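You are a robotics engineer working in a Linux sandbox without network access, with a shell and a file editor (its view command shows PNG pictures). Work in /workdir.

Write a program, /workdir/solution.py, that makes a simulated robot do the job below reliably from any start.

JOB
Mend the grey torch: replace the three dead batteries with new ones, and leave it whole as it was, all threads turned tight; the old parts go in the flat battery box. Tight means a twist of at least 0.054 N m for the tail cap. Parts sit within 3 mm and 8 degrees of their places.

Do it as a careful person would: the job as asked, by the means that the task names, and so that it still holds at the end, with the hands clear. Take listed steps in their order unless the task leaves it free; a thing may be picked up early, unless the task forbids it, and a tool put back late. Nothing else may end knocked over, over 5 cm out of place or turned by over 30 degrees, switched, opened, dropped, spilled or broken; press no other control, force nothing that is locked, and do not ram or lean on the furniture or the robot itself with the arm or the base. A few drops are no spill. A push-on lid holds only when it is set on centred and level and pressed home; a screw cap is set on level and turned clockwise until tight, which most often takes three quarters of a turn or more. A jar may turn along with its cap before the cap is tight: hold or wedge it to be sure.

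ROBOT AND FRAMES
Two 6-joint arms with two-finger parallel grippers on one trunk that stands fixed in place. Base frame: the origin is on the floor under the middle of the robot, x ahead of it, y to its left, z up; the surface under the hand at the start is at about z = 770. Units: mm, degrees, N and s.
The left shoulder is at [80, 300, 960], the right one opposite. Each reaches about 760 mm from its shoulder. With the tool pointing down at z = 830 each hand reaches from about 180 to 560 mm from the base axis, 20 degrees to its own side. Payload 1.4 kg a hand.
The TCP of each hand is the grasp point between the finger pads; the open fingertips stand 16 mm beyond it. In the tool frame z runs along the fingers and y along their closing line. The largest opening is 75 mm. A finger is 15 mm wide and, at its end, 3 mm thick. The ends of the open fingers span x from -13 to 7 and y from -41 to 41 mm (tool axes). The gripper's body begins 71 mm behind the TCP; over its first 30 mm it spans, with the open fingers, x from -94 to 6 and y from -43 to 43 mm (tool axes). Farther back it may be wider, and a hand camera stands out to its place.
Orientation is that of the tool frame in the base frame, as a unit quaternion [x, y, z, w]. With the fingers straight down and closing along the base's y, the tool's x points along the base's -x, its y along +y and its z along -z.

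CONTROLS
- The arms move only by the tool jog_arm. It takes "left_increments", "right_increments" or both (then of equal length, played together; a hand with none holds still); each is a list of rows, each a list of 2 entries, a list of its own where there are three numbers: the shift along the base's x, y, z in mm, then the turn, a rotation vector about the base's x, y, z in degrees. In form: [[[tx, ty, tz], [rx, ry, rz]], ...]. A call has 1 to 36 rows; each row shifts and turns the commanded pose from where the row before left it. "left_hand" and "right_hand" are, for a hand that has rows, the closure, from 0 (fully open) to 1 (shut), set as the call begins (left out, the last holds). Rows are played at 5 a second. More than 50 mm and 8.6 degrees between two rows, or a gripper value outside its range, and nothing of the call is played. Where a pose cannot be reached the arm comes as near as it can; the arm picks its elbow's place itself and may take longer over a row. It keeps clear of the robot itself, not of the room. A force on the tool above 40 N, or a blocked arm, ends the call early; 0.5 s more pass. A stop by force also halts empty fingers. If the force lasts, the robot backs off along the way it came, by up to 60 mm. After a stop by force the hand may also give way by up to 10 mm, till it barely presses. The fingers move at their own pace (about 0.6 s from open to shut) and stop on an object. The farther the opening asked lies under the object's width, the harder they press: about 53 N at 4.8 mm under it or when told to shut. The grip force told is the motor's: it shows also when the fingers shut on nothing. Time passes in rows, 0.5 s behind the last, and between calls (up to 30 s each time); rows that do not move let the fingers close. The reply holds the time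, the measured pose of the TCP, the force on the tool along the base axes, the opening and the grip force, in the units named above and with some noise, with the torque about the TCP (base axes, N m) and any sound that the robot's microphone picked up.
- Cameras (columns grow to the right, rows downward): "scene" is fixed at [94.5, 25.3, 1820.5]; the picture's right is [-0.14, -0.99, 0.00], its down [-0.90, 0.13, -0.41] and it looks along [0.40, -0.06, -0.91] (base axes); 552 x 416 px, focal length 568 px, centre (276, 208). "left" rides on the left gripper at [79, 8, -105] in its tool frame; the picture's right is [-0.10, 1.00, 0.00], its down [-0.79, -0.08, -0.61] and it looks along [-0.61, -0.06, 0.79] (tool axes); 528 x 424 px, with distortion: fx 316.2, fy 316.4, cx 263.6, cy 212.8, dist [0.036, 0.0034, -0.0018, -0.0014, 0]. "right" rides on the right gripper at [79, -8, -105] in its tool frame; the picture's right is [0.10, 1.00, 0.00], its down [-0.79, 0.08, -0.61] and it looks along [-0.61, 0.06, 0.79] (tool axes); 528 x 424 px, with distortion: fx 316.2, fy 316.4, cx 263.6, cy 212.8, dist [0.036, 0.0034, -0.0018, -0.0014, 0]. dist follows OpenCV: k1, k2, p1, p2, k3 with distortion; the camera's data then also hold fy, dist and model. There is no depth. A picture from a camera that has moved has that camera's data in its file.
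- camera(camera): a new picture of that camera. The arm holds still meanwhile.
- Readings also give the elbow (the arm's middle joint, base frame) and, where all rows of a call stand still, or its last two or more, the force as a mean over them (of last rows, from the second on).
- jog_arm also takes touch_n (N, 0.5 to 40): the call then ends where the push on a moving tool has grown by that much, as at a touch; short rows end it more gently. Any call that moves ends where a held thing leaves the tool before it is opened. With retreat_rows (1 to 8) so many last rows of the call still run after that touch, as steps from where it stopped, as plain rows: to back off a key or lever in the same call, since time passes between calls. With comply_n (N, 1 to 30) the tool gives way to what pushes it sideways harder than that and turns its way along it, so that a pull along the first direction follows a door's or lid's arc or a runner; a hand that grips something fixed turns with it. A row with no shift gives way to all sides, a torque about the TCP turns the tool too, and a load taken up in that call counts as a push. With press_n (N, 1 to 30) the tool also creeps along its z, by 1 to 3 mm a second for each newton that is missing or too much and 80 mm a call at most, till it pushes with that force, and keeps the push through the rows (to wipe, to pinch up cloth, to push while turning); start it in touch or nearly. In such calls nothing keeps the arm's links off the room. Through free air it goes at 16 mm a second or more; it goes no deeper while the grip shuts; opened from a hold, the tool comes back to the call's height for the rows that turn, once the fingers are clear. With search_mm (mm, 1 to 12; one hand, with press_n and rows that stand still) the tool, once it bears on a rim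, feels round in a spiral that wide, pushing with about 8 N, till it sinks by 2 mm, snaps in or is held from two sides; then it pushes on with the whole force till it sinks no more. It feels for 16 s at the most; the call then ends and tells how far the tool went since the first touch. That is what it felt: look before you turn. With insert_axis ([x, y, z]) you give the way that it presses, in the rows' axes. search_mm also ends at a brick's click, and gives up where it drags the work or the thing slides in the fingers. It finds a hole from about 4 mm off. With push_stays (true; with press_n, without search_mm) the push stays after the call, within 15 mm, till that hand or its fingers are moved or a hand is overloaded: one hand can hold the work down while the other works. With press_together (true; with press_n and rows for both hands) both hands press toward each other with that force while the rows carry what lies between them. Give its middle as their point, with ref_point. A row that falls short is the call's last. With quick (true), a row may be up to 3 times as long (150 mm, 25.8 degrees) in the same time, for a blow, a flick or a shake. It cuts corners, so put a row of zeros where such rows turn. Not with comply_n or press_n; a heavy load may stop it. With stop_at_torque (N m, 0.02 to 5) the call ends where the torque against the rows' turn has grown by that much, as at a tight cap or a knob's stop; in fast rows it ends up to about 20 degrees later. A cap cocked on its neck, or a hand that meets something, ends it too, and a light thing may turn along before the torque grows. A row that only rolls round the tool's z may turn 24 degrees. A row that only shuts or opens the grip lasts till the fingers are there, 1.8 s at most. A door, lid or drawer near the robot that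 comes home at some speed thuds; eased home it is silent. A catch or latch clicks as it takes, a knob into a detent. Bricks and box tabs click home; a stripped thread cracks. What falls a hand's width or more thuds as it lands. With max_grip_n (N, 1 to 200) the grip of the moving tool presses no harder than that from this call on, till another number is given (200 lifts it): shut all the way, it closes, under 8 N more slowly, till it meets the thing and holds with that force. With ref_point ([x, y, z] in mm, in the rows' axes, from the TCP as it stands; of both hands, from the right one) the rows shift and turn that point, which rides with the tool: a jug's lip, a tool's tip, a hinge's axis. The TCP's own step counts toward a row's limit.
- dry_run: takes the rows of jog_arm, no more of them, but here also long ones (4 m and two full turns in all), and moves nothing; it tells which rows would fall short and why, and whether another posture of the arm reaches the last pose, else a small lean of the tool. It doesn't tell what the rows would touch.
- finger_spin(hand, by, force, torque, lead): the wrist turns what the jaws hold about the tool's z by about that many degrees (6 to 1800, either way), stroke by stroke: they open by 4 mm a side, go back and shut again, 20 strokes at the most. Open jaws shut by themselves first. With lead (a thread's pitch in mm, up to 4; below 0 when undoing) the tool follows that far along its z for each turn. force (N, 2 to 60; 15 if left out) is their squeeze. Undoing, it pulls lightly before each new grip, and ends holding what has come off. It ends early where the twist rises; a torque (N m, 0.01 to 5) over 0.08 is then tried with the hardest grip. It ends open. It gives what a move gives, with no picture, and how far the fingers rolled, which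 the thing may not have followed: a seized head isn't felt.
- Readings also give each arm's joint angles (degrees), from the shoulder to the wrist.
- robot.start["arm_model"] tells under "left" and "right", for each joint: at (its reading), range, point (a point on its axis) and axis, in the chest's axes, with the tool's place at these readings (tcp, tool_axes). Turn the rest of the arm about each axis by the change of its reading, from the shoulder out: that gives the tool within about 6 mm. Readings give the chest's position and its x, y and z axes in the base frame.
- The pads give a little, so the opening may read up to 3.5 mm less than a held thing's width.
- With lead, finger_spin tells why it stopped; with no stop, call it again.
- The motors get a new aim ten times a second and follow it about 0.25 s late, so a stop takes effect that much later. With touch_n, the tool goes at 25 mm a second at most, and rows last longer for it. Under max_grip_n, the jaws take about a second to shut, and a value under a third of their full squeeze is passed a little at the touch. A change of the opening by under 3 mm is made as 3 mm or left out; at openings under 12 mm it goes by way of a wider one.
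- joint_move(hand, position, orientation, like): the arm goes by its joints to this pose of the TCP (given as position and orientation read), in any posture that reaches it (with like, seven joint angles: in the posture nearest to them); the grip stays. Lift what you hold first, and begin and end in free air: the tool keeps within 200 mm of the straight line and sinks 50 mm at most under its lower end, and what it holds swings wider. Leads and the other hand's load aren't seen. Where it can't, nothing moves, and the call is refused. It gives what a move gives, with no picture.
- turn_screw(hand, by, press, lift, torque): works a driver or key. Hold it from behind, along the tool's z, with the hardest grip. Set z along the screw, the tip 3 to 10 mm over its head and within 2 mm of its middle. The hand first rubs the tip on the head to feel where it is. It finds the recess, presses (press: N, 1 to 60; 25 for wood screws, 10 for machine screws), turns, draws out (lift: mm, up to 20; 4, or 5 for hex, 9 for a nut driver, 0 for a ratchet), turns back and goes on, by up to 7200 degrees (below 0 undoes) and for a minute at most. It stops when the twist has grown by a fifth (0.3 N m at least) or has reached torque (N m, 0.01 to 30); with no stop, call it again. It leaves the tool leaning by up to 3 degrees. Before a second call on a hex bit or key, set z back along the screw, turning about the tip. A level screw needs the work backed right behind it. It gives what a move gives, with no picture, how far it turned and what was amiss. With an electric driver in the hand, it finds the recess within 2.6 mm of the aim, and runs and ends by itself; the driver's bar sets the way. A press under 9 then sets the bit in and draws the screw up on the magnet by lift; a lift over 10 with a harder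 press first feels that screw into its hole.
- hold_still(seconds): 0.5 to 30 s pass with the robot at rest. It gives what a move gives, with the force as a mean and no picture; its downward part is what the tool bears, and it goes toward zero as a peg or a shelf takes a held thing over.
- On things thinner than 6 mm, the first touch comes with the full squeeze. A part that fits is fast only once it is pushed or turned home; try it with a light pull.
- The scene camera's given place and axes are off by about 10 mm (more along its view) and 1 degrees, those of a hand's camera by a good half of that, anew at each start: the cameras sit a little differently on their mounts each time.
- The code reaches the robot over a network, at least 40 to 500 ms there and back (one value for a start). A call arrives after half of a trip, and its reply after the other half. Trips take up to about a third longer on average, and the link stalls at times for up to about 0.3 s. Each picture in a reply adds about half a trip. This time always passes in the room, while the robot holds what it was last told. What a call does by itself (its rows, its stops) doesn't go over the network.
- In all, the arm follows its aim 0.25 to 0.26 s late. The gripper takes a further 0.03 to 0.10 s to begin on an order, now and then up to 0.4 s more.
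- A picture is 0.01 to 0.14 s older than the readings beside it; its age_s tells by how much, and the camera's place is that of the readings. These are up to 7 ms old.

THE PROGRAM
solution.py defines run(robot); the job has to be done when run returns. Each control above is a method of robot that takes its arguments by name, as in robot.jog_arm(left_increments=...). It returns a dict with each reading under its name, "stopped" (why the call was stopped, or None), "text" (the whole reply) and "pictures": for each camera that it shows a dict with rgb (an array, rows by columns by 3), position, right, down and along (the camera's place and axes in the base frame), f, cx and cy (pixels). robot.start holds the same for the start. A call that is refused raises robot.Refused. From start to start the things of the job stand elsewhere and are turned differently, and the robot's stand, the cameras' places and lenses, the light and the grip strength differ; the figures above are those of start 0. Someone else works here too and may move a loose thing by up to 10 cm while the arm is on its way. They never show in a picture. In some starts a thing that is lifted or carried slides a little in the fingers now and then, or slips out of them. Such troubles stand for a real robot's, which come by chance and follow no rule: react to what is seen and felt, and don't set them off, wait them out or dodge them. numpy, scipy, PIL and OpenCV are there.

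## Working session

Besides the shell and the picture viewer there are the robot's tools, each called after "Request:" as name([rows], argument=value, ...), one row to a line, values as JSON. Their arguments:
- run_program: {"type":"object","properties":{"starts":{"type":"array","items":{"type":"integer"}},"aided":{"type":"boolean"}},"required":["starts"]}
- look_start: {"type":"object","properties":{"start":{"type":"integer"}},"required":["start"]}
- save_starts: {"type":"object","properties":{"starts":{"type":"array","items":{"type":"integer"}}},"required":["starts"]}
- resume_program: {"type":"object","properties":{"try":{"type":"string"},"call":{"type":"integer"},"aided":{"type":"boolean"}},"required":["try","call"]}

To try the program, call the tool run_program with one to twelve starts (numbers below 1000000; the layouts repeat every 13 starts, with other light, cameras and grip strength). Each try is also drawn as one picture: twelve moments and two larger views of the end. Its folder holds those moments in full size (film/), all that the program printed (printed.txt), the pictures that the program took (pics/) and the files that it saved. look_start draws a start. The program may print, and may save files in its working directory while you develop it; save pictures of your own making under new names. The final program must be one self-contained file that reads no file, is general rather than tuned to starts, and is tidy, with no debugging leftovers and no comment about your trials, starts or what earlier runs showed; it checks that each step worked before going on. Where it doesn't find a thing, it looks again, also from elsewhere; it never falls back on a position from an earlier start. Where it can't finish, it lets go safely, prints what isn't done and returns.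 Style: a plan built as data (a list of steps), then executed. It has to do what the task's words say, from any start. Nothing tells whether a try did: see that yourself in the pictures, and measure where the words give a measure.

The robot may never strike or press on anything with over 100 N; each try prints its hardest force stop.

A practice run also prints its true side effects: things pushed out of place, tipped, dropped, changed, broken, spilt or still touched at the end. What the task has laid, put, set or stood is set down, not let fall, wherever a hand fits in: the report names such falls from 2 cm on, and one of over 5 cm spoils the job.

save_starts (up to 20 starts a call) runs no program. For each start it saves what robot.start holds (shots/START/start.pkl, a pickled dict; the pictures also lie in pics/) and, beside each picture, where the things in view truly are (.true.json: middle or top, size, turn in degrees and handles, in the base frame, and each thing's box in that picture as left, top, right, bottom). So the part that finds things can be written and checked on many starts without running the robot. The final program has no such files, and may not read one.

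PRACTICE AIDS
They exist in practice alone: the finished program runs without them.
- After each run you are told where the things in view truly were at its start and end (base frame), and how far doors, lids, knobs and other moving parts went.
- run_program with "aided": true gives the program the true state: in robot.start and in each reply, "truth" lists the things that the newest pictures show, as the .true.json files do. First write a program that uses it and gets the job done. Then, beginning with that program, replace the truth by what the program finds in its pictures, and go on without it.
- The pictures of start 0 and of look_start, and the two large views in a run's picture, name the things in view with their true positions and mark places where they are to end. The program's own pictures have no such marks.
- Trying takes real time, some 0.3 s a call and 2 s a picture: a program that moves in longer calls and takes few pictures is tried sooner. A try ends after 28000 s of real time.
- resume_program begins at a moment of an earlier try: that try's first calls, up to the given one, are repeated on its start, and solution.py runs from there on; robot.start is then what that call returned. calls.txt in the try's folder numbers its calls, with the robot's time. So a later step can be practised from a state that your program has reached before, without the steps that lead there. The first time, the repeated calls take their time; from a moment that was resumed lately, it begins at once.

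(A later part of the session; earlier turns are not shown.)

```bash
cd /workdir; cat src/64_handling.py
```

```text
    # -- finding things

    def look_at(self, arm, target, way, distance):
        """A picture of a place, taken as nearly along a given way as may be."""
        def eye(across, along, roll, far):
            gaze = np.stack([across, along, -np.ones_like(roll)], -1)
            return back(frame(target, gaze, heading(roll)), far) @ inv(GAZE)

        def lay_out(*values):
            tool = eye(*values)
            height = carry(tool, TIP * EZ)[:, 2] - self.room.top
            return (angle((tool @ GAZE)[:, :3, 2], way) / 8 + np.abs(values[3] - distance) / 50
                    + shortfall(height, distance - 170, distance - 165)), [{arm: tool}]

        goal = eye(*self.choose([(-1, 1.5), (-1.2, 1.2), (-150, 150), (distance, distance + 90)],
                                lay_out, None, None, "look"))
        self.make_way(arm.other, goal, back(goal, -80))
        self.travel(arm, goal)
        return arm.look()

    def scan(self, arm, target, distance=310):
        """Pictures of a part of the table from three sides."""
        if arm.load is None and arm.width < 70:
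            arm.jaws(75)
        target = np.r_[target[:2], self.room.top]
        outward = azimuth(target - arm.pivots[0])
        return [self.look_at(arm, target, heading(outward + side, -68), distance)
                for side in (-85, 0, 85)]

    def fit_resting(self, thing, guess, views, spread=4.0):
        upright, play = abs(guess[2, 2]) > 0.7, thing.shape.play
        about = frame(guess[:3, 3], EZ, guess[:3, 0 if upright else 2])
        turns = [0.3, 0.3, play] if upright else [play, 1, spread]
        return fit_shape(thing.shape, guess, [spread, spread, 1.5] + turns, views, about)

    def spot(self, thing, views):
        """Search pictures for a resting thing, and note its place if it is there."""
        allowed = (MAP[..., 0] > self.room.edge) & self.room.before_card(MAP)
        for each in self.things:
            if each is not thing and each.holder is None:
                allowed &= norm((MAP - each.at[:3, 3])[..., :2]) > 9
        shape, top, guesses = thing.shape, self.room.top, []
        length = shape.high - shape.low
        if shape in (TORCH_SHAPE, CAP_SHAPE):
            guesses = [(back(where, shape.high), match) for where, match
                       in sightings(views, power_symbol, (9, 9), top + length, allowed, 3)]
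        for where, match in sightings(views, thing.likeness, (length, 2 * shape.radius),
                                      top + shape.radius, allowed, 2):
            guesses += [(back(frame(where[:3, 3], way * where[:3, 0], EZ),
                              (shape.low + shape.high) / 2), match) for way in (1, -1)]
        fits = [self.fit_resting(thing, guess, views) for guess, match in guesses if match > 0.2]
        print("  spot", thing.name, [round(float(m), 2) for _, m in guesses], [(w[:3, 3].round(), round(float(s), 2)) for w, s in fits])  #D
        axis = EZ if thing.at is None else thing.at[:3, 2]
        where, strength = max(fits, key=lambda fit: fit[1] + 0.1 * fit[0][:3, 2] @ axis,
                              default=(None, 0))
        if strength > FOUND:
            thing.seen_at(where)
        return strength > FOUND

    def find(self, thing):
        """Look for a resting thing where it was last, and then all over the table."""
        places = [] if thing.at is None else [thing.at[:2, 3]]
        for place in places + [(380, 200), (400, 20), (400, -160), (400, 370)]:
            arm = max(self.arms, key=lambda arm: arm.sign * place[1] + 200 * (arm.load is None))
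            if self.spot(thing, self.scan(arm, place)):
                thing.phases = range(0, 360, 20) if thing.shape.fins else [0]
                return
        raise Lost(thing)

    def fit_held(self, thing, guess, views):
        lengthwise = np.abs(thing.grip[:3, 2])
        own = views[0].side == thing.holder.side
        shifts = np.hypot([2, 1, 1.5] if own else 2.5, 3.5 * lengthwise * (1 - EY))
        turns = [1, 3, 1] * (1 - lengthwise) + 0.4 * thing.shape.play * lengthwise
        return fit_shape(thing.shape, guess, np.r_[shifts, turns], views, back(thing.holder.at, -8))

    def measure(self, thing, view, needed=True):
        """Correct a thing's pose from a picture in which it should be about where expected."""
        if thing.holder is None:
            fit, guess, least = self.fit_resting, thing.at, FOUND
        else:
            fit, guess, least = self.fit_held, thing.holder.at @ thing.squared(), FOUND / 2
        where, strength = max((fit(thing, guess @ twirl(phase), [view]) for phase in thing.phases),
                              key=lambda each: each[1])
        print("  measure", TAP.n, view.side[0], thing.name, gap(where, thing.at).round(1), round(float(strength), 2))  #D
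        if strength > least:
            thing.seen_at(where)
            if thing.holder is None or thing.holder.side == view.side:
                thing.grip, thing.phases = thing.sighted, [0]
        elif needed:
            raise Lost(thing)
        return strength > least

    def measure_both(self, *points):
        """Find how a point of the left hand's load stands to one of the right hand's load.
        Each camera counts for little along its own line of sight."""
        def places():
            return np.array([carry(arm.load.at, point) for arm, point in zip(self.arms, points)])

        spans, weights = [np.subtract(*places())], [np.eye(3) / 4 ** 2]
        for view in self.right.look(), self.left.look():
            if all([self.measure(arm.load, view, needed=False) for arm in self.arms]):
                rays = unit(places() - view.camera[:3, 3])
                spans.append(np.subtract(*places()))
                weights.append(inv(0.6 ** 2 * np.eye(3) + 3 ** 2 * rays.T @ rays))
        span = inv(sum(weights)) @ sum(map(np.dot, weights, spans))
        work = self.right.load
        print("  both", *[(s @ work.at[:3, :3]).round(1) for s in spans + [span]])  #D
        work.seen_at(moved(work.at, np.subtract(*places()) - span))

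    # -- taking and leaving things

    def close_in(self, arm, thing, goal, within, distances=(55, 30, 0)):
        """Bring the open fingers around a thing by sight; goal() is the pose for that.
        Returns the last picture."""
        self.travel(arm, back(goal(), distances[0]))
        self.measure(thing, arm.look())
        for here, there in zip(distances, distances[1:]):
            arm.settle(back(goal(), here), 6 if there else 4)
            arm.go(back(goal(), there), 3, pace=10)
            view = arm.look()
            self.measure(thing, view)
        arm.settle(goal(), within)
        return view

    def grip(self, arm, thing, grasp):
        if abs(arm.jaws(0, grasp.force) - grasp.width) > 3:
            print("  grip", arm.width)  #D
            arm.jaws(grasp.opening)
            arm.back_off(40)
            raise Trouble(f"the {arm.side} hand got no proper hold of the {thing.name}")
        print("  grip", TAP.n, thing.name, arm.width)  #D
        thing.grasp = grasp

    def tips_above_table(self, tool, width):
        tips = grid([-6, 5], [-width / 2 - 3, width / 2 + 3], [TIP])
        return shortfall(carry(tool, tips)[..., 2].min(-1) - self.room.top, 0, 2)

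    def pick(self, arm, thing, grasp, cost=no_cost):
        """Lift a resting thing. cost(where, tool) tells which grips are to be preferred."""
        def lay_out(swivel, share):
            tool = aim(thing.at, grasp.grip(share), swivel)
            return (cost(thing.at, tool) + angle((tool + tool @ GAZE)[:, :3, 2], -EZ) / 40
                    + self.tips_above_table(tool, grasp.opening),
                    [{arm: each} for each in (tool, back(tool, 55), raised(tool, 40))])

        swivel, share = self.choose([(-180, 180), (0, 1)], lay_out, grasp.opening, [thing],
                                    f"pick up the {thing.name}")

        def goal():
            return aim(thing.at, grasp.grip(share), swivel)

        self.make_way(arm.other, goal(), back(goal(), 70))
        arm.jaws(grasp.opening)
        self.close_in(arm, thing, goal, grasp.within)
        self.grip(arm, thing, grasp)
        thing.pass_to(arm)
        arm.go(raised(arm.at, 40), pace=6)

    def put_down(self, arm, cost=no_cost):
        """Set an arm's load, if any, on bare table. cost(where) tells which spots are best."""
        def lay_out(x, y, rise, bearing, swivel, share):
            where = placed(x, y, height, bearing, 90 * upright)
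            tool = aim(raised(where, np.maximum(rise, 0)), thing.grip, swivel)
            later = aim(where, thing.usual.grip(share), swivel * upright)
            return (cost(where) + self.crowding(thing, where) + 5 * np.abs(tool[:, 2, 1])
                    + self.tips_above_table(raised(tool, 2), arm.width + 12) + np.maximum(rise, 0),
                    [{arm: each} for each in (tool, back(tool, 55), raised(tool, 40))]
                    + [{thing.taker: later}, {thing.taker: back(later, 55)}])

        thing = arm.load
        if thing is None:
            return
        upright = thing.usual in UPRIGHT and bool(thing.grip[2, 2] < -0.3)
        height = self.room.top + (-thing.shape.low if upright else thing.shape.radius)
        x, y, rise, bearing, swivel, _ = self.choose(
            [(self.room.edge, 520), (-220, 420), (-20, 10), (-180, 180),
             (-180, 180) if upright else (-12, 12), (0, 1)],
            lay_out, thing.usual.opening, [thing], f"set down the {thing.name}")
        where = placed(x, y, height + max(rise, 0), bearing, 90 * upright)
        self.set_down(arm, aim(where, thing.grip, swivel))

    def crowding(self, thing, where):
        """A cost for leaving a thing near others, or where it may roll off the table."""
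        balls = place_balls(where, thing.shape.balls)
        gaps = [(self.room.leeway(balls[..., :3]) - balls[..., 3]).min(-1)]
        gaps += [ball_gap(balls, place_balls(each.at, each.shape.balls)) - 8
                 for each in self.things if each is not thing and each.holder is None]
        brink = np.maximum(self.room.edge + 110 - where[:, 0, 3], 0) / 60
        return shortfall(np.min(gaps, 0), 8, 40) + brink + np.abs(where[:, 1, 2])

    def set_down(self, arm, goal):
        """Lower the load to the tool pose goal. The fingers first fence it in till it is still."""
        thing = arm.load
        self.make_way(arm.other, goal, back(goal, 70))
        self.travel(arm, raised(goal, 35))
        where = goal @ thing.grip
        self.check_grip(arm)
        goal = where @ inv(thing.grip)
        arm.go(raised(goal, 5), 1.5, pace=8)
        arm.settle(raised(goal, 0.5), 0.8, tries=5)
        thing.pass_to(None)
        width = arm.width
        arm.jaws(width + 5)
        arm.play([], 6)
        arm.jaws(min(width + 16, 75))
        arm.back_off(50)
        self.measure(thing, arm.look())

    def check_grip(self, arm):
        """Look how the load lies in the fingers."""
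        self.measure(arm.load, arm.look(), needed=False)

    def meet(self, thing, poses, what, cost=no_cost, slope=(-70, 70), tilts=(0,)):
        """Take a held thing to where the other hand can work on it, also after some tilts.

        poses(where, swivel, share) lists the poses that this hand has to take if the thing is
        at where. swivel and share are free to choose; the best ones are returned."""
        def holding(x, y, z, bearing, elevation, swivel, tilt=0):
            return aim(placed(x, y, z, bearing, elevation + tilt), thing.grip, swivel)

        def lay_out(*values):
            tools = [holding(*values[:6], tilt) for tilt in tilts]
            moments = [{arm: tool, arm.other: other} for tool in tools
                       for other in poses(tool @ thing.grip, *values[6:])]
            (tool, other), where = moments[0].values(), tools[0] @ thing.grip
            moments += [{arm: each[arm], arm.other: back(each[arm.other], 55)}
                        for each in (moments[0], moments[len(moments) // len(tilts) - 1])]
            backhanded = 6 * np.maximum(arm.other.sign * other[:, 1, 2], 0)
            return (self.room.peril(where[:, :3, 3]) + backhanded + cost(where, other),
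                    moments + [{arm: back(tool, 45)}])

        arm = thing.holder
        values = self.choose(
            [(max(self.room.edge, 220), 440), (-120, 140), (850, 1000), (-180, 180), slope,
             (-100, 100), (-180, 180), (0, 1)], lay_out, 45, [each.load for each in self.arms], what)
        tool = holding(*values[:6])
        self.make_way(arm.other, tool)
        self.travel(arm, tool)
        arm.settle(tool, 2)
        self.check_grip(arm)
        return values[6:]

    def hand_over(self, thing, grasp, cost=no_cost):
        def poses(where, swivel, share):
            return [aim(where, grasp.grip(share), swivel)]

        giver, taker = thing.holder, thing.holder.other
        choice = self.meet(thing, poses, f"hand over the {thing.name}", cost)
        taker.jaws(grasp.opening)
        self.close_in(taker, thing, lambda: poses(thing.at, *choice)[0], grasp.within)
        self.grip(taker, thing, grasp)
        thing.pass_to(taker)
        self.let_go(giver)

    def let_go(self, arm):
        """Leave a thing to the other hand."""
        self.relax()
        arm.jaws(min(arm.width + 20, 75))
        arm.back_off(45)

    def bring_near(self, thing, arm):
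        """Lift a thing in whatever way it allows, and set it down where it is easy to take."""
        def cost(where, tool):
            return 6 * (inv(tool) @ where)[:, 2, 2] * (usual in UPRIGHT)

        shape, usual = thing.shape, thing.usual
        anyhow = Grasp((shape.low + shape.high) / 2, TIP - shape.radius / 2, [(-180, 180)],
                       usual.opening, usual.width, usual.force)
        for helper in arm, arm.other:
            self.put_down(helper)
            with suppress(OutOfReach):
                self.pick(helper, thing, anyhow, cost)
                return self.put_down(helper)

    def hold(self, arm, thing, grasp, cost=no_cost):
        """See to it that an arm has a thing in a certain grasp."""
        if arm.load is thing and thing.grasp is grasp:
            return
        self.put_down(arm)
        if thing.holder is not None:
            return self.hand_over(thing, grasp, cost)
        try:
            self.pick(arm, thing, grasp, cost)
        except OutOfReach:
            self.bring_near(thing, arm)
            raise

    def recover(self, trouble):
        """Part the hands, and look for what has slipped from them or is not where it was."""
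        if self.room is None:
            return
        if isinstance(trouble, Lost) and trouble.thing.holder is None:
            self.missing.add(trouble.thing)
        self.left.held_width = self.right.held_width = 0
        self.relax()
        for arm in self.arms:
            if arm.load is not None and arm.width < 4:
                self.missing.add(arm.load)
                arm.load.pass_to(None)
        for arm in sorted(self.arms, key=lambda arm: arm.load is not None):
            if arm.load is None:
                arm.jaws(min(arm.width + 6, 75))
            if self.clearance({arm: arm.true_q[None], arm.other: arm.other.true_q}) < 12:
                if arm.load is not None and arm.other.load is None:
                    arm.go(raised(arm.at, 40), pace=8)
                else:
                    arm.back_off(45)
        for arm in self.arms:
            if arm.load is not None and arm.width < arm.load.grasp.width - 5:
                self.put_down(arm)
            arm.held_width = arm.width
        for thing in list(self.missing):
            self.find(thing)
            self.missing.remove(thing)
```

```bash
cd /workdir; cat src/70_job.py
```

```text
# ---------------------------------------------------------------- the steps of the job

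STROKE = 160                               # degrees by which one grip turns the cap
ON_CAP = back(BY_CAP.grip(0), MOUTH)       # the torch's pose in the hand that turns its cap
WORK_SIDE = heading(0, 25)                 # where the slot in work faces, in the right tool
TIGHT = 0.14                               # N m of twist, well over the 0.054 that are asked
TIPPING = -44                              # degrees by which the torch is tilted to empty it
# By how much the carrier stands out of the torch when it can be gripped, and when it is clear.
HALF_OUT, CLEAR = 31, 58
# The way of a new cell into its seat: it dips its plus end in, slides up to the contact and
# levels onto the spring.
SEATING = [pose([out, 0, along], turn(-dip * EY)) for out, along, dip
           in ((22, -2.5, 14), (8, -2.5, 14), (8, 3, 14), (2, 3, 0))]
# The way of a part into the torch's mouth, as offset, height and tilt: one edge dips in first
# and finds the wall, and then the part is set straight under a light push.
ENTERING = [(2.5, 16, 18), (2.5, 6, 18), (2.5, -3, 18), (-2, -6, 18), (-1, -10, 0)]
# The same for the cap: the push toward the wall and into the mouth, the slide and the tilt.
CAPPING = [(0, 5, 0, 16), (0, 11, 0, 16), (3, 5, 2, 16), (5, 5, 2, 16), (6, 5, 2, 16),
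           (3, 6, 0, 10), (3, 6, 0, 5), (2, 6, 0, 0), (0, 6, 0, 0)]


def standing_out(torch, distance):
    """The pose of a carrier that stands out of the torch's mouth."""
    return back(torch, CARRIER_END - MOUTH - distance)


def off_slot(carrier, tool):
    """A cost for coming at the carrier other than straight at a slot."""
    return (wrap(azimuth(-(inv(carrier) @ tool)[:, :3, 2]), 120) / 10) ** 2


class Job(Body):
    """The right hand holds the work, and the left one works on it."""

    def __init__(self, robot):
        super().__init__(robot)
        left, right = self.arms
        self.torch = Thing("torch", TORCH_SHAPE, olive, right, BY_BARREL)
        self.cap = Thing("tail cap", CAP_SHAPE, olive, left, BY_CAP)
        self.paints = ["red"] * 3              # of the cells in the carrier's slots
        self.carrier = Thing("carrier", carrier_shape(self.paints), bright_red, left, BY_WAIST)
        self.dead = [Thing("dead cell", DEAD_SHAPE, bright_red, right, ASLANT) for _ in SLOTS]
        self.fresh = [Thing("new cell", RACKED_SHAPE, white, left, BY_MIDDLE) for _ in SLOTS]
        self.seats = [twirl(slot) @ pose(SEAT * EX) for slot in SLOTS]
        self.torch_place = None                # where it stood,
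        self.torch_grip = BY_TAIL.grip(0.5)    # and how it was lifted

    def take_stock(self):
        self.map_room()
        views = self.scan(self.right, [420, -60]) + self.scan(self.left, [380, 220])
        self.spot_cells(views[3:])
        if not self.spot(self.torch, views):
            self.find(self.torch)
        self.things, self.torch_place = [self.torch, *self.fresh], self.torch.at

    def spot_cells(self, views):
        """Note which holes of the stand hold the new cells that have not been taken yet."""
        if not self.room.find_stand(views):
            raise Trouble("the stand with the new cells is not in sight")
        fits = [fit_shape(FILLED_HOLE, pose(hole), [3, 3, 1.5, 0, 0, 0], views)
                for hole in carry(self.room.stand, grid([-45, 0, 45], [-18, 18], [6]))]
        print("  cells", [(w[:3, 3].round(), round(float(s), 2)) for w, s in fits])  #D
        racked = [cell for cell in self.fresh if cell.shape is RACKED_SHAPE]
        fits = sorted(fits, key=lambda fit: -fit[1])[:len(racked)]
        places = sorted((where for where, strength in fits if strength > FOUND), key=lambda a: a[1, 3])
        for cell in racked[::-1]:
            if places:
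                cell.place = places.pop()
            elif cell.holder is None and cell.grasp is not None:
                cell.shape = FRESH_SHAPE
            else:
                raise Trouble("a new cell is not in the stand")

    def find(self, thing):
        if thing.shape is RACKED_SHAPE:
            self.spot_cells(self.scan(self.left, self.room.stand[:3, 3]))
        if thing.shape is not RACKED_SHAPE:
            super().find(thing)

    def take_torch(self):
        torch = self.torch
        if torch.holder is None and torch.at[2, 2] > 0.7:
            self.pick(self.left, torch, BY_TAIL)
            self.torch_place, self.torch_grip = torch.place, torch.grip
        self.hold(self.right, torch, BY_BARREL)

    def present_tail(self):
        """Hold the torch so that the left hand can turn about its axis. Returns that hand's
        pose as a function of its turn."""
        turns = grid([0, -0.5, -0.25, 0.25, 0.5]) * STROKE
        swivel, _ = self.meet(self.torch, lambda where, swivel, _: aim(where, ON_CAP, swivel + turns),
                              "turn the cap", slope=(30, 70))
        return lambda turned=0: aim(self.torch.at, ON_CAP, swivel + turned)

    def strokes(self, way):
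        """Take grip after grip on the cap, and yield the path of a stroke for each.
        way is 1 to undo it and -1 to do it up."""
        self.take_torch()
        left, hand_pose = self.left, self.present_tail()
        turns = way * np.linspace(-STROKE / 2, STROKE / 2, 25)
        left.jaws(BY_CAP.opening)
        self.close_in(left, self.torch, lambda: hand_pose(turns[0]), 0.8, (55, 20))
        for _ in range(14):
            self.grip(left, self.cap, BY_CAP)
            yield left.solve(hand_pose(turns[1:]))
            left.jaws(BY_CAP.opening)
            left.follow(left.solve(hand_pose(turns[-2::-1])), 2)
            self.measure(self.torch, left.look())
            left.settle(hand_pose(turns[0]), 1)
        raise Trouble("the tail cap turns without end")

    def comes_free(self, forces):
        """Pull the left hand straight back from the work, harder and harder, till it gives."""
        def distance():
            return carry(inv(left.at), work.at[:3, 3])[2]

        left, work, commands = self.left, self.right.load, [arm.command for arm in self.arms]
        before = distance()
        for force in forces:
            self.press(-force * left.at[:3, 2], carry(left.at, TIP * EZ))
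            print("  pull", TAP.n, force, round(distance() - before, 1), left.width)  #D
            if distance() - before > 7 + force / 2:
                self.relax()
                left.back_off(25)
                return True
        left.play(commands[:1], 2, commands[1:])
        return False

    def unscrew_cap(self):
        left = self.left
        for path in self.strokes(1):
            left.follow(path, 2)
            if self.comes_free((5, 9)):
                break
        self.torch.shape, self.torch.spills = BODY_SHAPE, True
        self.cap.place = left.at @ BY_CAP.grip(0)
        self.cap.pass_to(left)
        self.things.append(self.cap)
        left.back_off(30)

    def park_cap(self):
        self.put_down(self.left, lambda where: -where[:, 1, 3] / 200)

    def take_out_carrier(self):
        """Let the carrier slide half out, against the left hand's shut fingers, and take it."""
        def waist(where, swivel, out):
            return aim(standing_out(where, out), BY_WAIST.grip(0), swivel)

        left, torch, carrier = self.left, self.torch, self.carrier
        self.put_down(left)
        self.hold(self.right, torch, BY_BARREL)
        swivel, _ = self.meet(
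            torch, lambda where, swivel, _: [waist(where, swivel, out) for out in (CLEAR, HALF_OUT)],
            "take out the carrier", slope=(3, 6), tilts=(0, TIPPING))
        left.jaws(BY_WAIST.opening)
        self.close_in(left, torch, lambda: waist(torch.at, swivel, CLEAR), 1)
        left.jaws(6)
        self.tilt_together(torch.at, TIPPING)
        left.jaws(BY_WAIST.opening)
        self.measure(torch, left.look())
        left.go(waist(torch.at, swivel, HALF_OUT), 1, pace=6)
        left.look()  #D
        self.grip(left, carrier, BY_WAIST)
        carrier.place, carrier.phases = left.at @ BY_WAIST.grip(0), range(0, 120, 20)
        carrier.pass_to(left)
        self.things.append(carrier)
        left.go(waist(torch.at, swivel, CLEAR + 15), pace=4)
        torch.spills = False
        self.check_grip(left)

    # -- the cells

    def present_slot(self, paint):
        """Hold the carrier by its ends, with a slot that has such a cell to the work side."""
        def askew(grip):
            return np.array([angle((grip @ self.seats[slot])[..., :3, 0], WORK_SIDE)
                             for slot in slots])

        def cost(where, tool):
            return (askew(inv(tool) @ where).min(0) / 15) ** 2

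        slots = [slot for slot, each in enumerate(self.paints) if each == paint]
        for _ in range(4):
            if self.carrier.holder is None:
                self.hold(self.left, self.carrier, BY_WAIST)
            self.hold(self.right, self.carrier, BY_ENDS, cost)
            print("  askew", askew(self.carrier.grip))  #D
            if askew(self.carrier.grip).min() < 30:
                return slots[askew(self.carrier.grip).argmin()]
            self.hold(self.left, self.carrier, BY_WAIST, off_slot)
        raise Trouble("the carrier does not turn the right way")

    def note_slot(self, slot, paint):
        self.paints[slot] = paint
        self.carrier.shape = carrier_shape(self.paints)

    def slot_down(self, slot):
        """A cost for holding the carrier so that a loose cell would roll out of a slot."""
        def cost(where, _):
            up, aside, _ = (where @ self.seats[slot])[:, 2, :3].T
            return 10 * np.maximum(0.2 + 0.55 * np.abs(aside) - up, 0)

        return cost

    def push(self, force):
        """Press the left fingertips straight ahead, against the work."""
        self.press(force * self.left.at[:3, 2], carry(self.left.at, TIP * EZ))

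    def pull_cell(self, cell):
        def poses(where, _, share):
            return [where @ seat @ inv(facing(FROM_SLOT.grip(share)))]

        left, carrier, slot = self.left, self.carrier, self.present_slot("red")
        seat = self.seats[slot]
        choice = self.meet(carrier, poses, "pull a cell", self.slot_down(slot))
        left.jaws(FROM_SLOT.opening + 12)
        view = self.close_in(left, carrier, lambda: back(poses(carrier.at, *choice)[0], 9), 1, (45, 0))
        if plus_end(carrier.at @ seat, view) < 0:
            self.seats[slot] = seat @ END_OVER_END
        left.jaws(FROM_SLOT.opening)
        left.go(poses(carrier.at, *choice)[0], 1, pace=3)
        self.right.look()  #D
        self.push(4)
        self.grip(left, cell, FROM_SLOT)
        self.right.look()  #D
        grip = inv(left.at) @ carrier.at @ self.seats[slot]
        if not self.comes_free((7, 10, 13, 16, 20, 25)):
            raise Trouble("a dead cell sticks in the carrier")
        cell.place = left.at @ grip
        cell.pass_to(left)
        self.note_slot(slot, None)
        self.things.append(cell)
        self.check_grip(left)

    def fetch_cell(self, cell):
        if cell.shape is RACKED_SHAPE:
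            self.pick(self.left, cell, BY_TOP)
            cell.shape = FRESH_SHAPE
        self.put_down(self.left)

    def stands_proud(self, slot, expected):
        """By how much each end of a new cell stands out of its seat; infinite if it is not seen."""
        view = self.right.look()
        self.measure(self.carrier, view)
        seat = self.carrier.at @ self.seats[slot]
        where, strength = fit_shape(FRESH_SHAPE, seat @ pose([expected, 0, 1]),
                                    [3, 0.5, 1.5, 0.5, 6, 0], [view], seat)
        print("  proud", TAP.n, carry(inv(seat) @ where, [-20 * EZ, 20 * EZ]).ravel(), strength)  #D
        ends = carry(inv(seat) @ where, [-20 * EZ, 20 * EZ])[:, 0]
        return ends if strength > FOUND / 2 else np.full(2, np.inf)

    def seat_cell(self, cell):
        def poses(where, *_):
            return [where @ self.seats[slot] @ stage @ inv(facing(cell.grip)) for stage in SEATING]

        left, carrier, slot = self.left, self.carrier, self.present_slot(None)
        self.hold(left, cell, BY_MIDDLE)
        self.check_grip(left)
        self.meet(carrier, poses, "put in a cell", self.slot_down(slot))
        self.close_in(left, carrier, lambda: poses(carrier.at)[0], 2, (35, 0))
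        self.measure_both(np.zeros(3), self.seats[slot][:3, 3])
        stages = poses(carrier.at)
        for tool, within in zip(stages, (1.5, 1, 1.5, None)):
            left.go(tool, within, pace=3)
        self.push(8)
        self.relax()
        if self.stands_proud(slot, 5).max() > 8:
            left.go(stages[0], pace=5)
            raise Trouble("a new cell does not go into its slot")
        cell.pass_to(None)
        left.jaws(FROM_SLOT.opening)
        self.press_home(slot, cell)
        self.things.remove(cell)
        self.note_slot(slot, "white")

    def press_home(self, slot, cell):
        """Press a cell into its seat with shut fingers, again and again at its higher end."""
        left, along = self.left, -4
        for force in 14, 20, 26:
            left.back_off(14)
            left.jaws(4)
            seat = self.carrier.at @ self.seats[slot]
            goal = frame(carry(seat, [TIP + 7, 0, along]), -seat[:3, 0], left.at[:3, 0])
            left.go(back(goal, 6), 1.2, pace=5)
            left.go(goal, 2, pace=3)
            for share in 0.5, 1:
                self.push(share * force)
            self.relax()
            left.back_off(25)
            proud = self.stands_proud(slot, 0)
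            if proud.max() < 1.8:
                return
            along = 10 * np.sign(proud[1] - proud[0]) if np.isfinite(proud[0]) else 0
        raise Lost(cell)

    # -- putting the torch together

    def enter_mouth(self, front, swivel, depth):
        """The left hand's poses that bring its load depth deep into the torch, and those that
        lead there. front is the height on the load's axis of the face that goes in first."""
        def poses(where, swivel=swivel, _=None):
            grip = self.left.load.grip @ pose(front * EZ)
            mouth = aim(back(where, -MOUTH), grip, swivel) @ grip
            side = twirl(azimuth(grip[2, :3] + 0.2 * grip[0, :3]))
            return [mouth @ side @ pose([-aside, 0, height], turn(dip * EY)) @ inv(grip @ side)
                    for aside, height, dip in ENTERING + [(0, -depth, 0)]]

        return poses

    def sunk(self, front):
        """How deep the front face of the left hand's load is in the torch."""
        print("  sunk", TAP.n, gap(inv(back(self.torch.at, -MOUTH)) @ self.left.load.at @ pose(front * EZ), np.eye(4))[:3], angle(self.torch.at[:3, 2], self.left.load.at[:3, 2]))  #D
        return MOUTH - carry(inv(self.torch.at) @ self.left.load.at, front * EZ)[2]

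    def insert_carrier(self):
        left, torch, carrier = self.left, self.torch, self.carrier
        self.hold(left, carrier, BY_WAIST, off_slot)
        self.check_grip(left)
        self.hold(self.right, torch, BY_BARREL)
        swivel, _ = self.meet(torch, self.enter_mouth(-CARRIER_END, 0, 20), "put in the carrier",
                              slope=(35, 60))
        poses = self.enter_mouth(-CARRIER_END, swivel, 20)
        self.close_in(left, torch, lambda: poses(torch.at)[0], 2, (40, 0))
        self.measure_both(-CARRIER_END * EZ, MOUTH * EZ)
        stages = poses(torch.at)
        left.go(stages[1], 0.8, pace=3)
        left.follow(left.line(stages[2:], 2), 2)
        self.right.look()  #D
        if self.sunk(-CARRIER_END) < 11:
            left.go(stages[0], pace=5)
            raise Trouble("the carrier does not go into the torch")
        carrier.pass_to(None)
        self.things.remove(carrier)
        torch.spills = True
        left.jaws(BY_WAIST.opening)
        left.back_off(45)
        self.right.look(), left.look()  #D


    def lean_along(self, path, force, point):
        """Move the left hand while a point in its frame keeps pushing on the work."""
        left = self.left
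        left.play([command + left.strain(q, force, carry(left.forward(q), point))
                   for command, q in zip(left.leading(path), path)], 2)

    def start_thread(self):
        """Dip the cap's lip into the mouth, slide it up to the wall, level the cap and turn it,
        all under a push against the carrier's spring."""
        def mouth():
            return frame(carry(torch.at, MOUTH * EZ), torch.at[:3, 2], hand_pose(STROKE / 2)[:3, 0])

        def tool(place, dip=16):
            return mouth() @ pose(place, turn(dip * EY)) @ inv(lip)

        left, torch, cap = self.left, self.torch, self.cap
        self.hold(self.right, torch, BY_BARREL)
        self.hold(left, cap, BY_CAP)
        hand_pose = self.present_tail()
        self.check_grip(left)
        lip = frame(cap.grip[:3, 3], cap.grip[:3, 2], EX) @ pose(SPIGOT)
        self.close_in(left, torch, lambda: tool([9, 0, 10]), 2, (30, 0))
        self.measure_both(SPIGOT * EZ, MOUTH * EZ)
        left.go(tool([9, 0, 5]), 1, pace=3)
        left.go(tool([9, 0, 0]), pace=3)
        for aside, down, slide, dip in CAPPING:
            force = mouth()[:3, :3] @ [aside, 0, -down]
            self.press(force, (left.at @ lip)[:3, 3], 2)
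            place = (inv(mouth()) @ left.at @ lip)[:3, 3]
            self.lean_along(left.line([tool(place + slide * EX, dip)], 1.5), force, lip[:3, 3])
            print("  cap", TAP.n, aside, down, gap(inv(mouth()) @ left.at @ lip, np.eye(4)).round(1))  #D
        self.right.look(), TAP.rel("tail cap")  #D
        for _ in range(4):
            turns = twirl(np.linspace(0, -STROKE / 4, 8)[1:])
            self.lean_along(left.solve(left.at @ cap.grip @ turns @ inv(cap.grip)), force, cap.grip[:3, 3])
        self.right.look(), TAP.rel("tail cap")  #D
        if self.comes_free((0, 5, 9)):
            raise Trouble("the thread of the tail cap does not catch")
        cap.pass_to(None)
        self.things.remove(cap)
        torch.shape, torch.spills = TORCH_SHAPE, False
        self.let_go(left)

    def turn_tight(self):
        """Do the cap up till both wrists feel its twist rise. Returns how far it has turned."""
        left, right, twists = self.left, self.right, []
        for path in self.strokes(-1):
            for part in np.split(path, 8):
                left.follow(part, 2)
                twists.append((right.moment - left.moment) @ left.at[:3, 2] / 2)
                if twists[-1] > min(np.median(twists), 0.15) + TIGHT:
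                    print("  twists", np.array(twists))  #D
                    self.let_go(left)
                    return len(twists) * STROKE / 8

    def screw_cap(self):
        just_set_on = self.cap in self.things
        if just_set_on:
            self.start_thread()
        if self.turn_tight() < STROKE and just_set_on:
            self.unscrew_cap()
            raise Trouble("the tail cap sat askew")

    def take_tail(self):
        """Have the left hand hold the torch in the way in which it lifted it."""
        def as_before(where, tool):
            return angle((inv(tool) @ where)[:, :3, 2], self.torch_grip[:3, 2]) / 4

        self.torch.taker, self.torch.usual = self.left, BY_TAIL
        self.hold(self.left, self.torch, BY_TAIL, as_before)
        self.check_grip(self.left)

    def stand_torch(self):
        self.take_tail()
        self.put_down(self.left, lambda where: norm(where[:, :2, 3] - self.torch_place[:2, 3]) / 3)

    # -- clearing away

    def find_box(self):
        places = [] if self.room.box is None else [self.room.box[:2, 3]]
        for place in places + [(520, -150), (540, -330)]:
            if self.room.find_box(self.scan(self.right, place)):
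                return
        raise Trouble("the flat battery box is not in sight")

    def box_cell(self, cell, end):
        """Lay a dead cell across one end of the box, clear of what lies in its middle."""
        def tool(way, dip, swivel):
            where = self.room.box @ placed(31 * end, 0, -20, 90 * np.sign(way), dip)
            return aim(where, cell.grip, swivel)

        def lay_out(*values):
            goal = tool(*values)
            lean = goal[:, :3, 2] @ self.room.box[:3, 0] * end
            return (np.abs(values[1]) / 4 + 20 * np.abs(lean - 0.1)
                    + shortfall(right.margin(right.inverse(goal)), 3, 14),
                    [{right: raised(goal, 50)}])

        right = self.right
        self.hold(right, cell, ASLANT)
        self.check_grip(right)
        choice = self.choose([(-1, 1), (-20, 20), (-20, 20)], lay_out, None, None, "reach into the box")
        self.make_way(self.left, raised(tool(*choice), 50))
        self.travel(right, raised(tool(*choice), 50))
        where, strength = fit_shape(BOX_SHAPE, self.room.box, [4, 4, 1.5, 0.3, 0.3, 2], [right.look()])
        print("  box", TAP.n, gap(where, self.room.box).round(1), strength)  #D
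        if strength < FOUND / 2:
            self.find_box()
            raise Trouble("the flat battery box was not where it should be")
        self.room.box = where
        right.go(raised(tool(*choice), 32), 1.2, pace=8)
        right.go(tool(*choice), 2, pace=4)
        right.look()  #D
        cell.pass_to(None)
        self.things.remove(cell)
        right.jaws(right.width + 4.5)
        right.go(raised(right.at, 55), pace=6)
        right.look(), TAP.tr("dead battery", "flat battery box")  #D

    def clear_hands(self):
        for arm in self.arms:
            self.put_down(arm)
            self.travel(arm, arm.forward(HOME))
            arm.jaws(75)
```

```bash
cd /workdir; cat dev/harness.py; cat dev/off.py; cat dev/all.py; cat lg sm fv.py
```

```text
# ---- development harness
import pickle,time,os,traceback
np.set_printoptions(precision=2,suppress=True,linewidth=200)
class Tap:
    def __init__(s,robot,n=0): s.rb=robot; s.start=robot.start; s.n=n; s.log=[]; s.things=robot.start.get('truth',[]); s.truth={t['name']:t for t in s.things}; s.t=0
    def __getattr__(s,name):
        def f(**kw):
            r=getattr(s.rb,name)(**kw); s.n+=1; s.t=r.get('time',s.t)
            if r.get('truth'): s.things=r['truth']; s.truth.update({t['name']:t for t in s.things})
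            extra=[l for l in r['text'].split('\n') if not l.startswith(('time','left_','right_','chest','taken','left joints allow','right joints allow'))]
            if r['stopped'] or extra: print('  !',s.n,name,r['stopped'],[e[:150] for e in extra])
            s.log.append((s.n,name,kw,{k:v for k,v in r.items() if k not in('pictures','truth')})); return r
        return f
    def tr(s,*names):
        for t in s.things:
            if t['name'] in names: print('    T',t['name'],t.get('centre',t.get('top')),'yaw',t.get('yaw'),'tilt',t.get('tilt'),t.get('foot_top_z',''),t.get('now',''))
    def rel(s,name):
        T={t['name']:t for t in s.things}
        try: print('    T rel',name,(np.subtract(T[name]['centre'],T['torch']['centre'])@frame([0,0,0],-np.array(T['grey torch zoom head']['axis']),EZ)[:3,:3]).round(1))
        except KeyError: pass
def _vget(v): return {k:x for k,x in v.__dict__.items() if k not in('colour','tone','grey','free')}|{'_free':np.packbits(v.free>0)}
def _vset(v,d):
    if isinstance(d.get('hands'),dict): d['hands']=list(d['hands'].values())
    v.loads=[]; v.__dict__.update(d); v.free=np.unpackbits(v.__dict__.pop('_free')).reshape(v.rgb.shape[:2])
View.__getstate__,View.__setstate__=_vget,_vset
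import types,copyreg
class Pk(pickle.Pickler):
    def persistent_id(s,o):
        if isinstance(o,Tap): return 'TAP'
        if isinstance(o,(Grasp,Shape)):
            for k,x in list(globals().items()):
                if x is o and k.isupper(): return k
        if isinstance(o,(type,types.FunctionType)) and globals().get(o.__name__) is o and o.__module__==Tap.__module__: return o.__name__
class Up(pickle.Unpickler):
    def persistent_load(s,p): return globals().get(p)
def dump(o,f):
    with open(f,'wb') as h: Pk(h).dump(o)
def load(f): return Up(open(f,'rb')).load()
VIEWS={}; _look=Arm.look
def look(a,*p,**k):
    v=_look(a,*p,**k); v.n=TAP.n; v.truth=TAP.things; v.tag='/'.join(f.name for f in traceback.extract_stack()[-5:-1]); VIEWS[v.n]=v; flush(7); return v
def flush(keep):
    with open('views.pkl','ab') as h:
        while len(VIEWS)>keep: n=min(VIEWS); Pk(h).dump({n:VIEWS.pop(n)})
Arm.look=look
_fit=fit_shape
def fit_shape(shape,guess,spread,views,about=None):
    r=_fit(shape,guess,spread,views,about)
    views[-1].__dict__.setdefault('fits',[]).append((shape,guess,*r)); return r
def explain(s,lay_out,v,width,touched):
    c,ms=lay_out(*np.array([v],float).T); print('    cost',np.round(c,2),np.round(v,1))
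    for m in ms:
        q={a:a.inverse(t) for a,t in m.items()}
        print('     ',[(a.side,x[0].round(),a.margin(x)[0].round()) for a,x in q.items()],'room',s.clearance(q,width,touched).round(1))
def mark(tag=''):
    import resource
    if JOB.things: JOB.survey=[]
    if tag!='end': JOB.last_step=tag
    dump(JOB,f'state_{TAP.n}.pkl'); print(f'== mark {TAP.n} t={TAP.t:.0f} {tag}',time.strftime('%H:%M'),resource.getrusage(0).ru_maxrss//1024,'MB')
def whole(j,until=None):
    plan=make_plan(j); names=[p[0] for p in plan]; last=getattr(j,'last_step',None)
    for st in plan[names.index(last)+1 if last in names else 0:]:
        if not carry_out(j,*st): print('FAILED',st[0]); return
        if st[0]==until or os.path.exists('/workdir/STOP'): return
def refresh(J):
    C=globals().get('Job',Body); fresh=C.__new__(C); J.__class__=C
    class R0: start=pickle.load(open('/workdir/shots/1/start.pkl','rb'))
    fresh.__init__(R0)
    for o,f in zip([J]+J.arms,[fresh]+fresh.arms):
        o.__dict__.pop('band',0)
        for k,x in f.__dict__.items(): o.__dict__.setdefault(k,x)
    for k,x in J.__dict__.items():
        for t in (x if isinstance(x,list) else [x]):
            if isinstance(t,Thing):
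                if hasattr(t,'taker'): t.taker=getattr(J,t.taker.side)
                t.__dict__.setdefault('sighted',t.grip)
                for kk,xx in fresh.cap.__dict__.items(): t.__dict__.setdefault(kk,xx)
    for a in J.arms: a.twists[:,:3,:3]=np.cross(np.eye(3),a.axes[:,None]); a.twists[:,:3,3]=np.cross(a.pivots,a.axes)
    J.carrier.shape=carrier_shape(J.paints)
    J.left.other,J.right.other=J.right,J.left; return J
def dev(robot,main,resume):
    global TAP,JOB
    TAP=Tap(robot,resume[1] if resume else 0); import sys; out=sys.stdout; sys.stdout=open('log.txt','w',buffering=1)
    if resume: JOB=refresh(load(f'/workdir/runs/{resume[0]}/state_{resume[1]}.pkl'))
    else: JOB=globals().get('Job',Body)(TAP)
    try: main(JOB)
    except Exception: print(traceback.format_exc()); print(traceback.format_exc()[-200:],file=out)
    finally: mark('end'); dump(VIEWS,'views.pkl'); dump(TAP.log,'log.pkl'); sys.stdout=out
def show(a,tag=''): print(tag,'#',TAP.n,a.side,a.at[:3,3],'q',a.q.round(1),'F',a.force,'M',a.moment,'w',a.width)
# offline access to the solution's source
import glob,pickle,sys,time,os,json
exec(''.join(open(f).read() for f in sorted(glob.glob('/workdir/src/*.py'))))
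np.set_printoptions(precision=2,suppress=True,linewidth=200)
def oldviews(d):
    log=pickle.load(open(f'/workdir/runs/{d}/log.pkl','rb')); st=log[0][2]; A={h:Arm(None,st,h) for h in('left','right')}; V=[]
    for n,kw,r in log:
        if 'left_position' in r:
            for a in A.values(): a.read(r)
        if n=='camera' and kw['camera']!='scene': V.append(View(r['pictures'][kw['camera']],A[kw['camera']]))
    return list(A.values()),V
exec(open('/workdir/dev/harness.py').read())
def rdir(d): return sorted(glob.glob('/workdir/runs/'+('*' if d=='last' else d+'*' if len(d)==3 else d)))[-1]
def views(d):
    V={}; h=open(rdir(d)+'/views.pkl','rb')
    while h.peek(1): V.update(Up(h).load())
    return V
def state(d,n=None):
    d=rdir(d).split('/')[-1]
    fs=sorted(glob.glob(f'/workdir/runs/{d}/state_*.pkl'),key=lambda f:int(f.split('_')[-1][:-4])); return refresh(load(fs[-1] if n is None else f'/workdir/runs/{d}/state_{n}.pkl'))
def sheet(ims,cols=3,out='a',labels=None,gam=.6):
    h=max(i.shape[0] for i in ims); w=max(i.shape[1] for i in ims); W=np.zeros((h*-(-len(ims)//cols),w*min(cols,len(ims)),3),np.uint8)
    for k,i in enumerate(ims):
        i=np.ascontiguousarray((255*(np.clip(i if i.ndim==3 else np.dstack([i]*3),0,255)/255)**gam).astype(np.uint8))
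        if labels is not None: cv2.putText(i,str(labels[k]),(2,12),0,.45,(255,255,0))
        W[h*(k//cols):,w*(k%cols):][:i.shape[0],:i.shape[1]]=i
    cv2.imwrite(f'/workdir/v/{out}.png',W[:,:,::-1])
def crop(v,at=None,size=180,sc=2,pts=(),im=None):
    c=v.project(v.tool[:3,3] if at is None else np.array(at,float)); o=np.round(c-size/2)
    i=cv2.warpAffine(v.rgb if im is None else im,np.array([[sc,0,-o[0]*sc],[0,sc,-o[1]*sc]],float),(int(size*sc),)*2,flags=cv2.INTER_CUBIC)
    for P,col in zip(pts,((0,255,0),(0,255,255),(255,0,255),(255,255,0))*9):
        for p in (v.project(np.reshape(P,(-1,3)))-o)*sc: cv2.circle(i,tuple(int(x) for x in np.round(p)),1,col,-1) if np.size(P)<30 else cv2.circle(i,tuple(int(x) for x in np.round(p)),0,col,-1)
    return i
def plot(*ys,w=500,h=300,x=None,step=None):
    im=np.full((h,w,3),255,np.uint8); lo,hi=min(np.min(y) for y in ys),max(np.max(y) for y in ys)+1e-9
    Y=lambda y:h-8-(np.array(y)-lo)/(hi-lo)*(h-16); step=step or 10**np.round(np.log10((hi-lo)/5))
    for g in np.arange(np.ceil(lo/step),hi/step)*step: cv2.line(im,(0,int(Y(g))),(w,int(Y(g))),(215,)*3); cv2.putText(im,f'{g:.4g}',(0,int(Y(g))),0,.35,(0,0,0))
    for y,c in zip(ys,((255,0,0),(0,0,255),(0,150,0),(200,0,200),(0,170,170),(0,0,0))*9):
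        X=np.arange(len(y)) if x is None else np.array(x); P=np.c_[(X-X.min())/np.ptp(X)*(w-40)+35,Y(y)]; cv2.polylines(im,[(P*16).astype(np.int32)],False,c,1,cv2.LINE_AA,4)
    return im
def cyl(c,ax,r,hs,step=6):
    F=frame(c,ax,[.1,.2,1]); return carry(F,[r*heading(a)+h*EZ for a in range(0,360,step) for h in hs])
def over(shape,T,v,size=140,sc=3.5): return crop(v,T[:3,3],size,sc,[Outline(shape,T,v,2).points])
def main(j): whole(j)
#!/bin/bash
# lg [run]  -> log of a run
d=$(ls -d /workdir/runs/${1:-0}* | tail -1); [ -z "$1" ] && d=$(ls -d /workdir/runs/* | tail -1); sed 's/  */ /g; s/array//g' $d/log.txt
#!/bin/bash
# sm run -> troubles of all starts
for d in /workdir/runs/$1*; do echo "--- $(basename $d)"; grep -E '^[a-z][^:\[]*: |FAILED|Error' $d/log.txt | cut -c1-${2:-130} | uniq -c | sed 's/  */ /g'; grep '== mark' $d/log.txt | tail -2 | cut -c9- | tr '\n' '|'; echo; done
#!/usr/bin/env python3
# fv.py run size scale cols n...   views with their fits -> v/a.png
exec(open('/workdir/dev/off.py').read())
V=views(sys.argv[1]); size,sc,cols=int(sys.argv[2]),float(sys.argv[3]),int(sys.argv[4]); K=sorted(V); ns=[]
for a in sys.argv[5:] or [':']:
    if ':' in a: ns+=eval(f'K[{a}]')
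    elif '..' in a: lo,hi=map(int,a.split('..')); ns+=[k for k in K if lo<=k<=hi]
    else: ns.append(int(a))
ims=[];L=[]
for n in ns:
    v=V[n]; F=getattr(v,'fits',[]); best={}
    for f in F:
        if f[3]>=best.get(id(f[0]),f)[3]: best[id(f[0])]=f
    F=list(best.values())
    ims.append(crop(v,F[-1][2][:3,3] if F else carry(v.tool,8*EZ),size,sc,[Outline(f[0],f[2],v,2).points for f in F])); L.append(f'{n}{v.side[0]} '+' '.join(f'{f[3]:.2f}' for f in F))
sheet(ims,cols,labels=L)
```

```bash
cd /workdir; ls runs/044_start14 | head -60; grep -n "put in new cell 1" -B60 runs/044_start14/log.txt | tail -75 | cut -c1-170
```

```text
calls.txt
film
film.png
log.pkl
log.txt
pics
printed.txt
solution.py
state_1101.pkl
state_1118.pkl
state_1125.pkl
state_1153.pkl
state_1182.pkl
state_120.pkl
state_1218.pkl
state_1236.pkl
state_1240.pkl
state_185.pkl
state_198.pkl
state_241.pkl
state_311.pkl
state_325.pkl
state_353.pkl
state_414.pkl
state_482.pkl
state_495.pkl
state_518.pkl
state_617.pkl
state_697.pkl
state_710.pkl
state_72.pkl
state_735.pkl
state_84.pkl
state_898.pkl
state_966.pkl
views.pkl
68-  grip 239 carrier 21.2
69-  measure 241 l carrier [  0.6   0.1  -0.2 -68.5 -22.7   3. ] 0.72
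70-== mark 241 t=431 take out the carrier 20:04 227 MB
71-  choose set down the torch [ 379.62  -18.48  -18.97 -180.      0.03    0.38] 0.21
72-  choose make way [322.66 143.54 851.7   19.69] 2.05
73-  measure 244 r torch [ 1.3 -0.1 -1.2 -0.   1.9  0.7] 0.7
74-  measure 254 r torch [-0.4 -1.7 -2.7 -0.   0.5 -0.2] 0.73
75-  choose hand over the carrier [426.05  34.52 878.06  29.41  16.57 -51.49  57.25   0.03] 1.88
76-  measure 258 l carrier [-0.6 -2.  -1.6 13.5  6.5  5.2] 0.44
77-  measure 261 r carrier [ 2.8 -0.3 -2.6  5.8  7.1 -2.6] 0.51
78-  measure 266 r carrier [-0.5 -0.8  2.8 -0.9 -1.9 -0.6] 0.48
79-  measure 268 r carrier [-0.5  0.3 -1.8 -1.8 -0.9  0.5] 0.49
80-  grip 275 carrier 53.4
81-  askew [ 21.93 141.93  98.07]
82-  choose pull a cell [ 410.01   37.29  850.     25.58   10.07   56.54 -156.39    0.76] 0.89
83-  measure 285 r carrier [-0.7 -0.7 -1.6 -0.7 -0.4 -0.3] 0.77
84-  measure 288 l carrier [-2.2 -0.9  0.2 -1.6  0.5  0.9] 0.44
85-  measure 291 l carrier [ 0.3 -0.6 -0.7 -1.6 -0.8 -0.1] 0.54
86-  ring [0.01 0.54]
87-  grip 305 dead cell 9.0
88-  pull 307 7 6.3 9.0
89-  pull 308 10 51.3 9.0
90-  measure 311 l dead cell [-0.3 -0.6  0.6 -0.4  1.5 -1.8] 0.79
91-== mark 311 t=530 pull out dead cell 1 20:08 1582 MB
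92-  choose set down the dead cell [ 347.66  136.75   -7.66 -180.     -0.      0.25] 0.26
93-  measure 313 l dead cell [ 0.5  0.7  0.1 -0.   0.6 -0.1] 1.13
94-  measure 325 l dead cell [-0.4  0.3 -0.4 -0.   0.4 -0. ] 1.05
95-== mark 325 t=548 lay dead cell 1 aside 20:08 1582 MB
96-  choose pick up the new cell [66.39  0.5 ] 2.45
97-  choose make way [ 480.   -104.09  850.    -13.  ] 2.27
98-  measure 329 l new cell [ 0.5 -1.8 -0.1 -0.   0.  -0. ] 0.49
99-  measure 332 l new cell [ 0.6  0.1  0.1 -0.   0.1 -0. ] 0.5
100-  measure 334 l new cell [-0.2 -0.1  0.4 -0.1  0.1  0. ] 0.49
101-  grip 338 new cell 9.2
102-  choose set down the new cell [ 428.65   67.64  -11.67 -180.     -0.      0.36] 0.89
103-  measure 341 l new cell [ 0.  0.  0. -0.  0.  0.] 0.0
104-  unsettled 348 [-0.27  0.04 -0.96  0.04  0.57 -0.01]
105-  measure 353 l new cell [-3.6  0.5 -1.3 -0.   0.7 -0.1] 1.12
106-== mark 353 t=592 fetch new cell 1 20:10 1582 MB
107-  askew [21.09]
108-  choose pick up the new cell [1.58 0.45] 0.58
109-  measure 356 l new cell [ 4.4 -0.2 -0.7  0.   0.9  0.2] 1.3
110-  measure 359 l new cell [ 1.3  0.2 -1.   0.   0.7  0.1] 1.32
111-  measure 365 l new cell [ 0.3 -0.2 -0.6 -0.   0.3 -0.2] 1.3
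112-  grip 369 new cell 9.2
113-  measure 371 l new cell [ 0.1 -0.  -0.2 -0.  -0.3  0. ] 1.05
114-  choose put in a cell [ 380.23   76.97  856.03   26.88   -1.03   69.43 -171.14    0.9 ] 1.36
115-  choose make way [333.3  153.34 850.    22.32] 1.68
116-  measure 377 r carrier [ 1.9  1.7 -0.7  0.8 -0.5 -1.3] 0.8
117-  measure 379 l carrier [ 2.3 -2.1 -1.6  2.3  2.6  0.9] 0.57
118-  measure 382 l carrier [-0.5  0.7  0.7  1.  -0.4  0. ] 0.62
119-  measure 386 r new cell [ 2.6  2.1 -2.5 -0.7  1.2 -1.2] 0.96
120-  measure 386 r carrier [-1.7  1.9 -0.3 -1.9 -1.5 -1.9] 0.66
121-  measure 386 l new cell [-2.9 -2.6  2.9  0.4 -0.9  0.9] 0.93
122-  measure 386 l carrier [-0.4 -3.1  0.6  2.4  1.7  1.6] 0.59
123-  both [22.  -0.2  2.7] [19.3  0.4  6.6] [22.1 -0.1  4.7] [19.6  0.3  6.6]
124-  measure 399 r carrier [ 2.4  2.2 -2.5 -4.6 -2.7 -0.6] 0.94
125-  proud 399 [  6.15  -0.39 -19.84   4.84  -0.39  20.14] 1.3190719989310011
126-  measure 414 r carrier [ 0.5  0.4 -0.   1.2  0.2 -0.5] 0.82
127-  proud 414 [ -0.02  -0.08 -19.11  -1.29  -0.08  20.87] 0.5676646943575946
128:== mark 414 t=667 put in new cell 1 20:12 1582 MB
```

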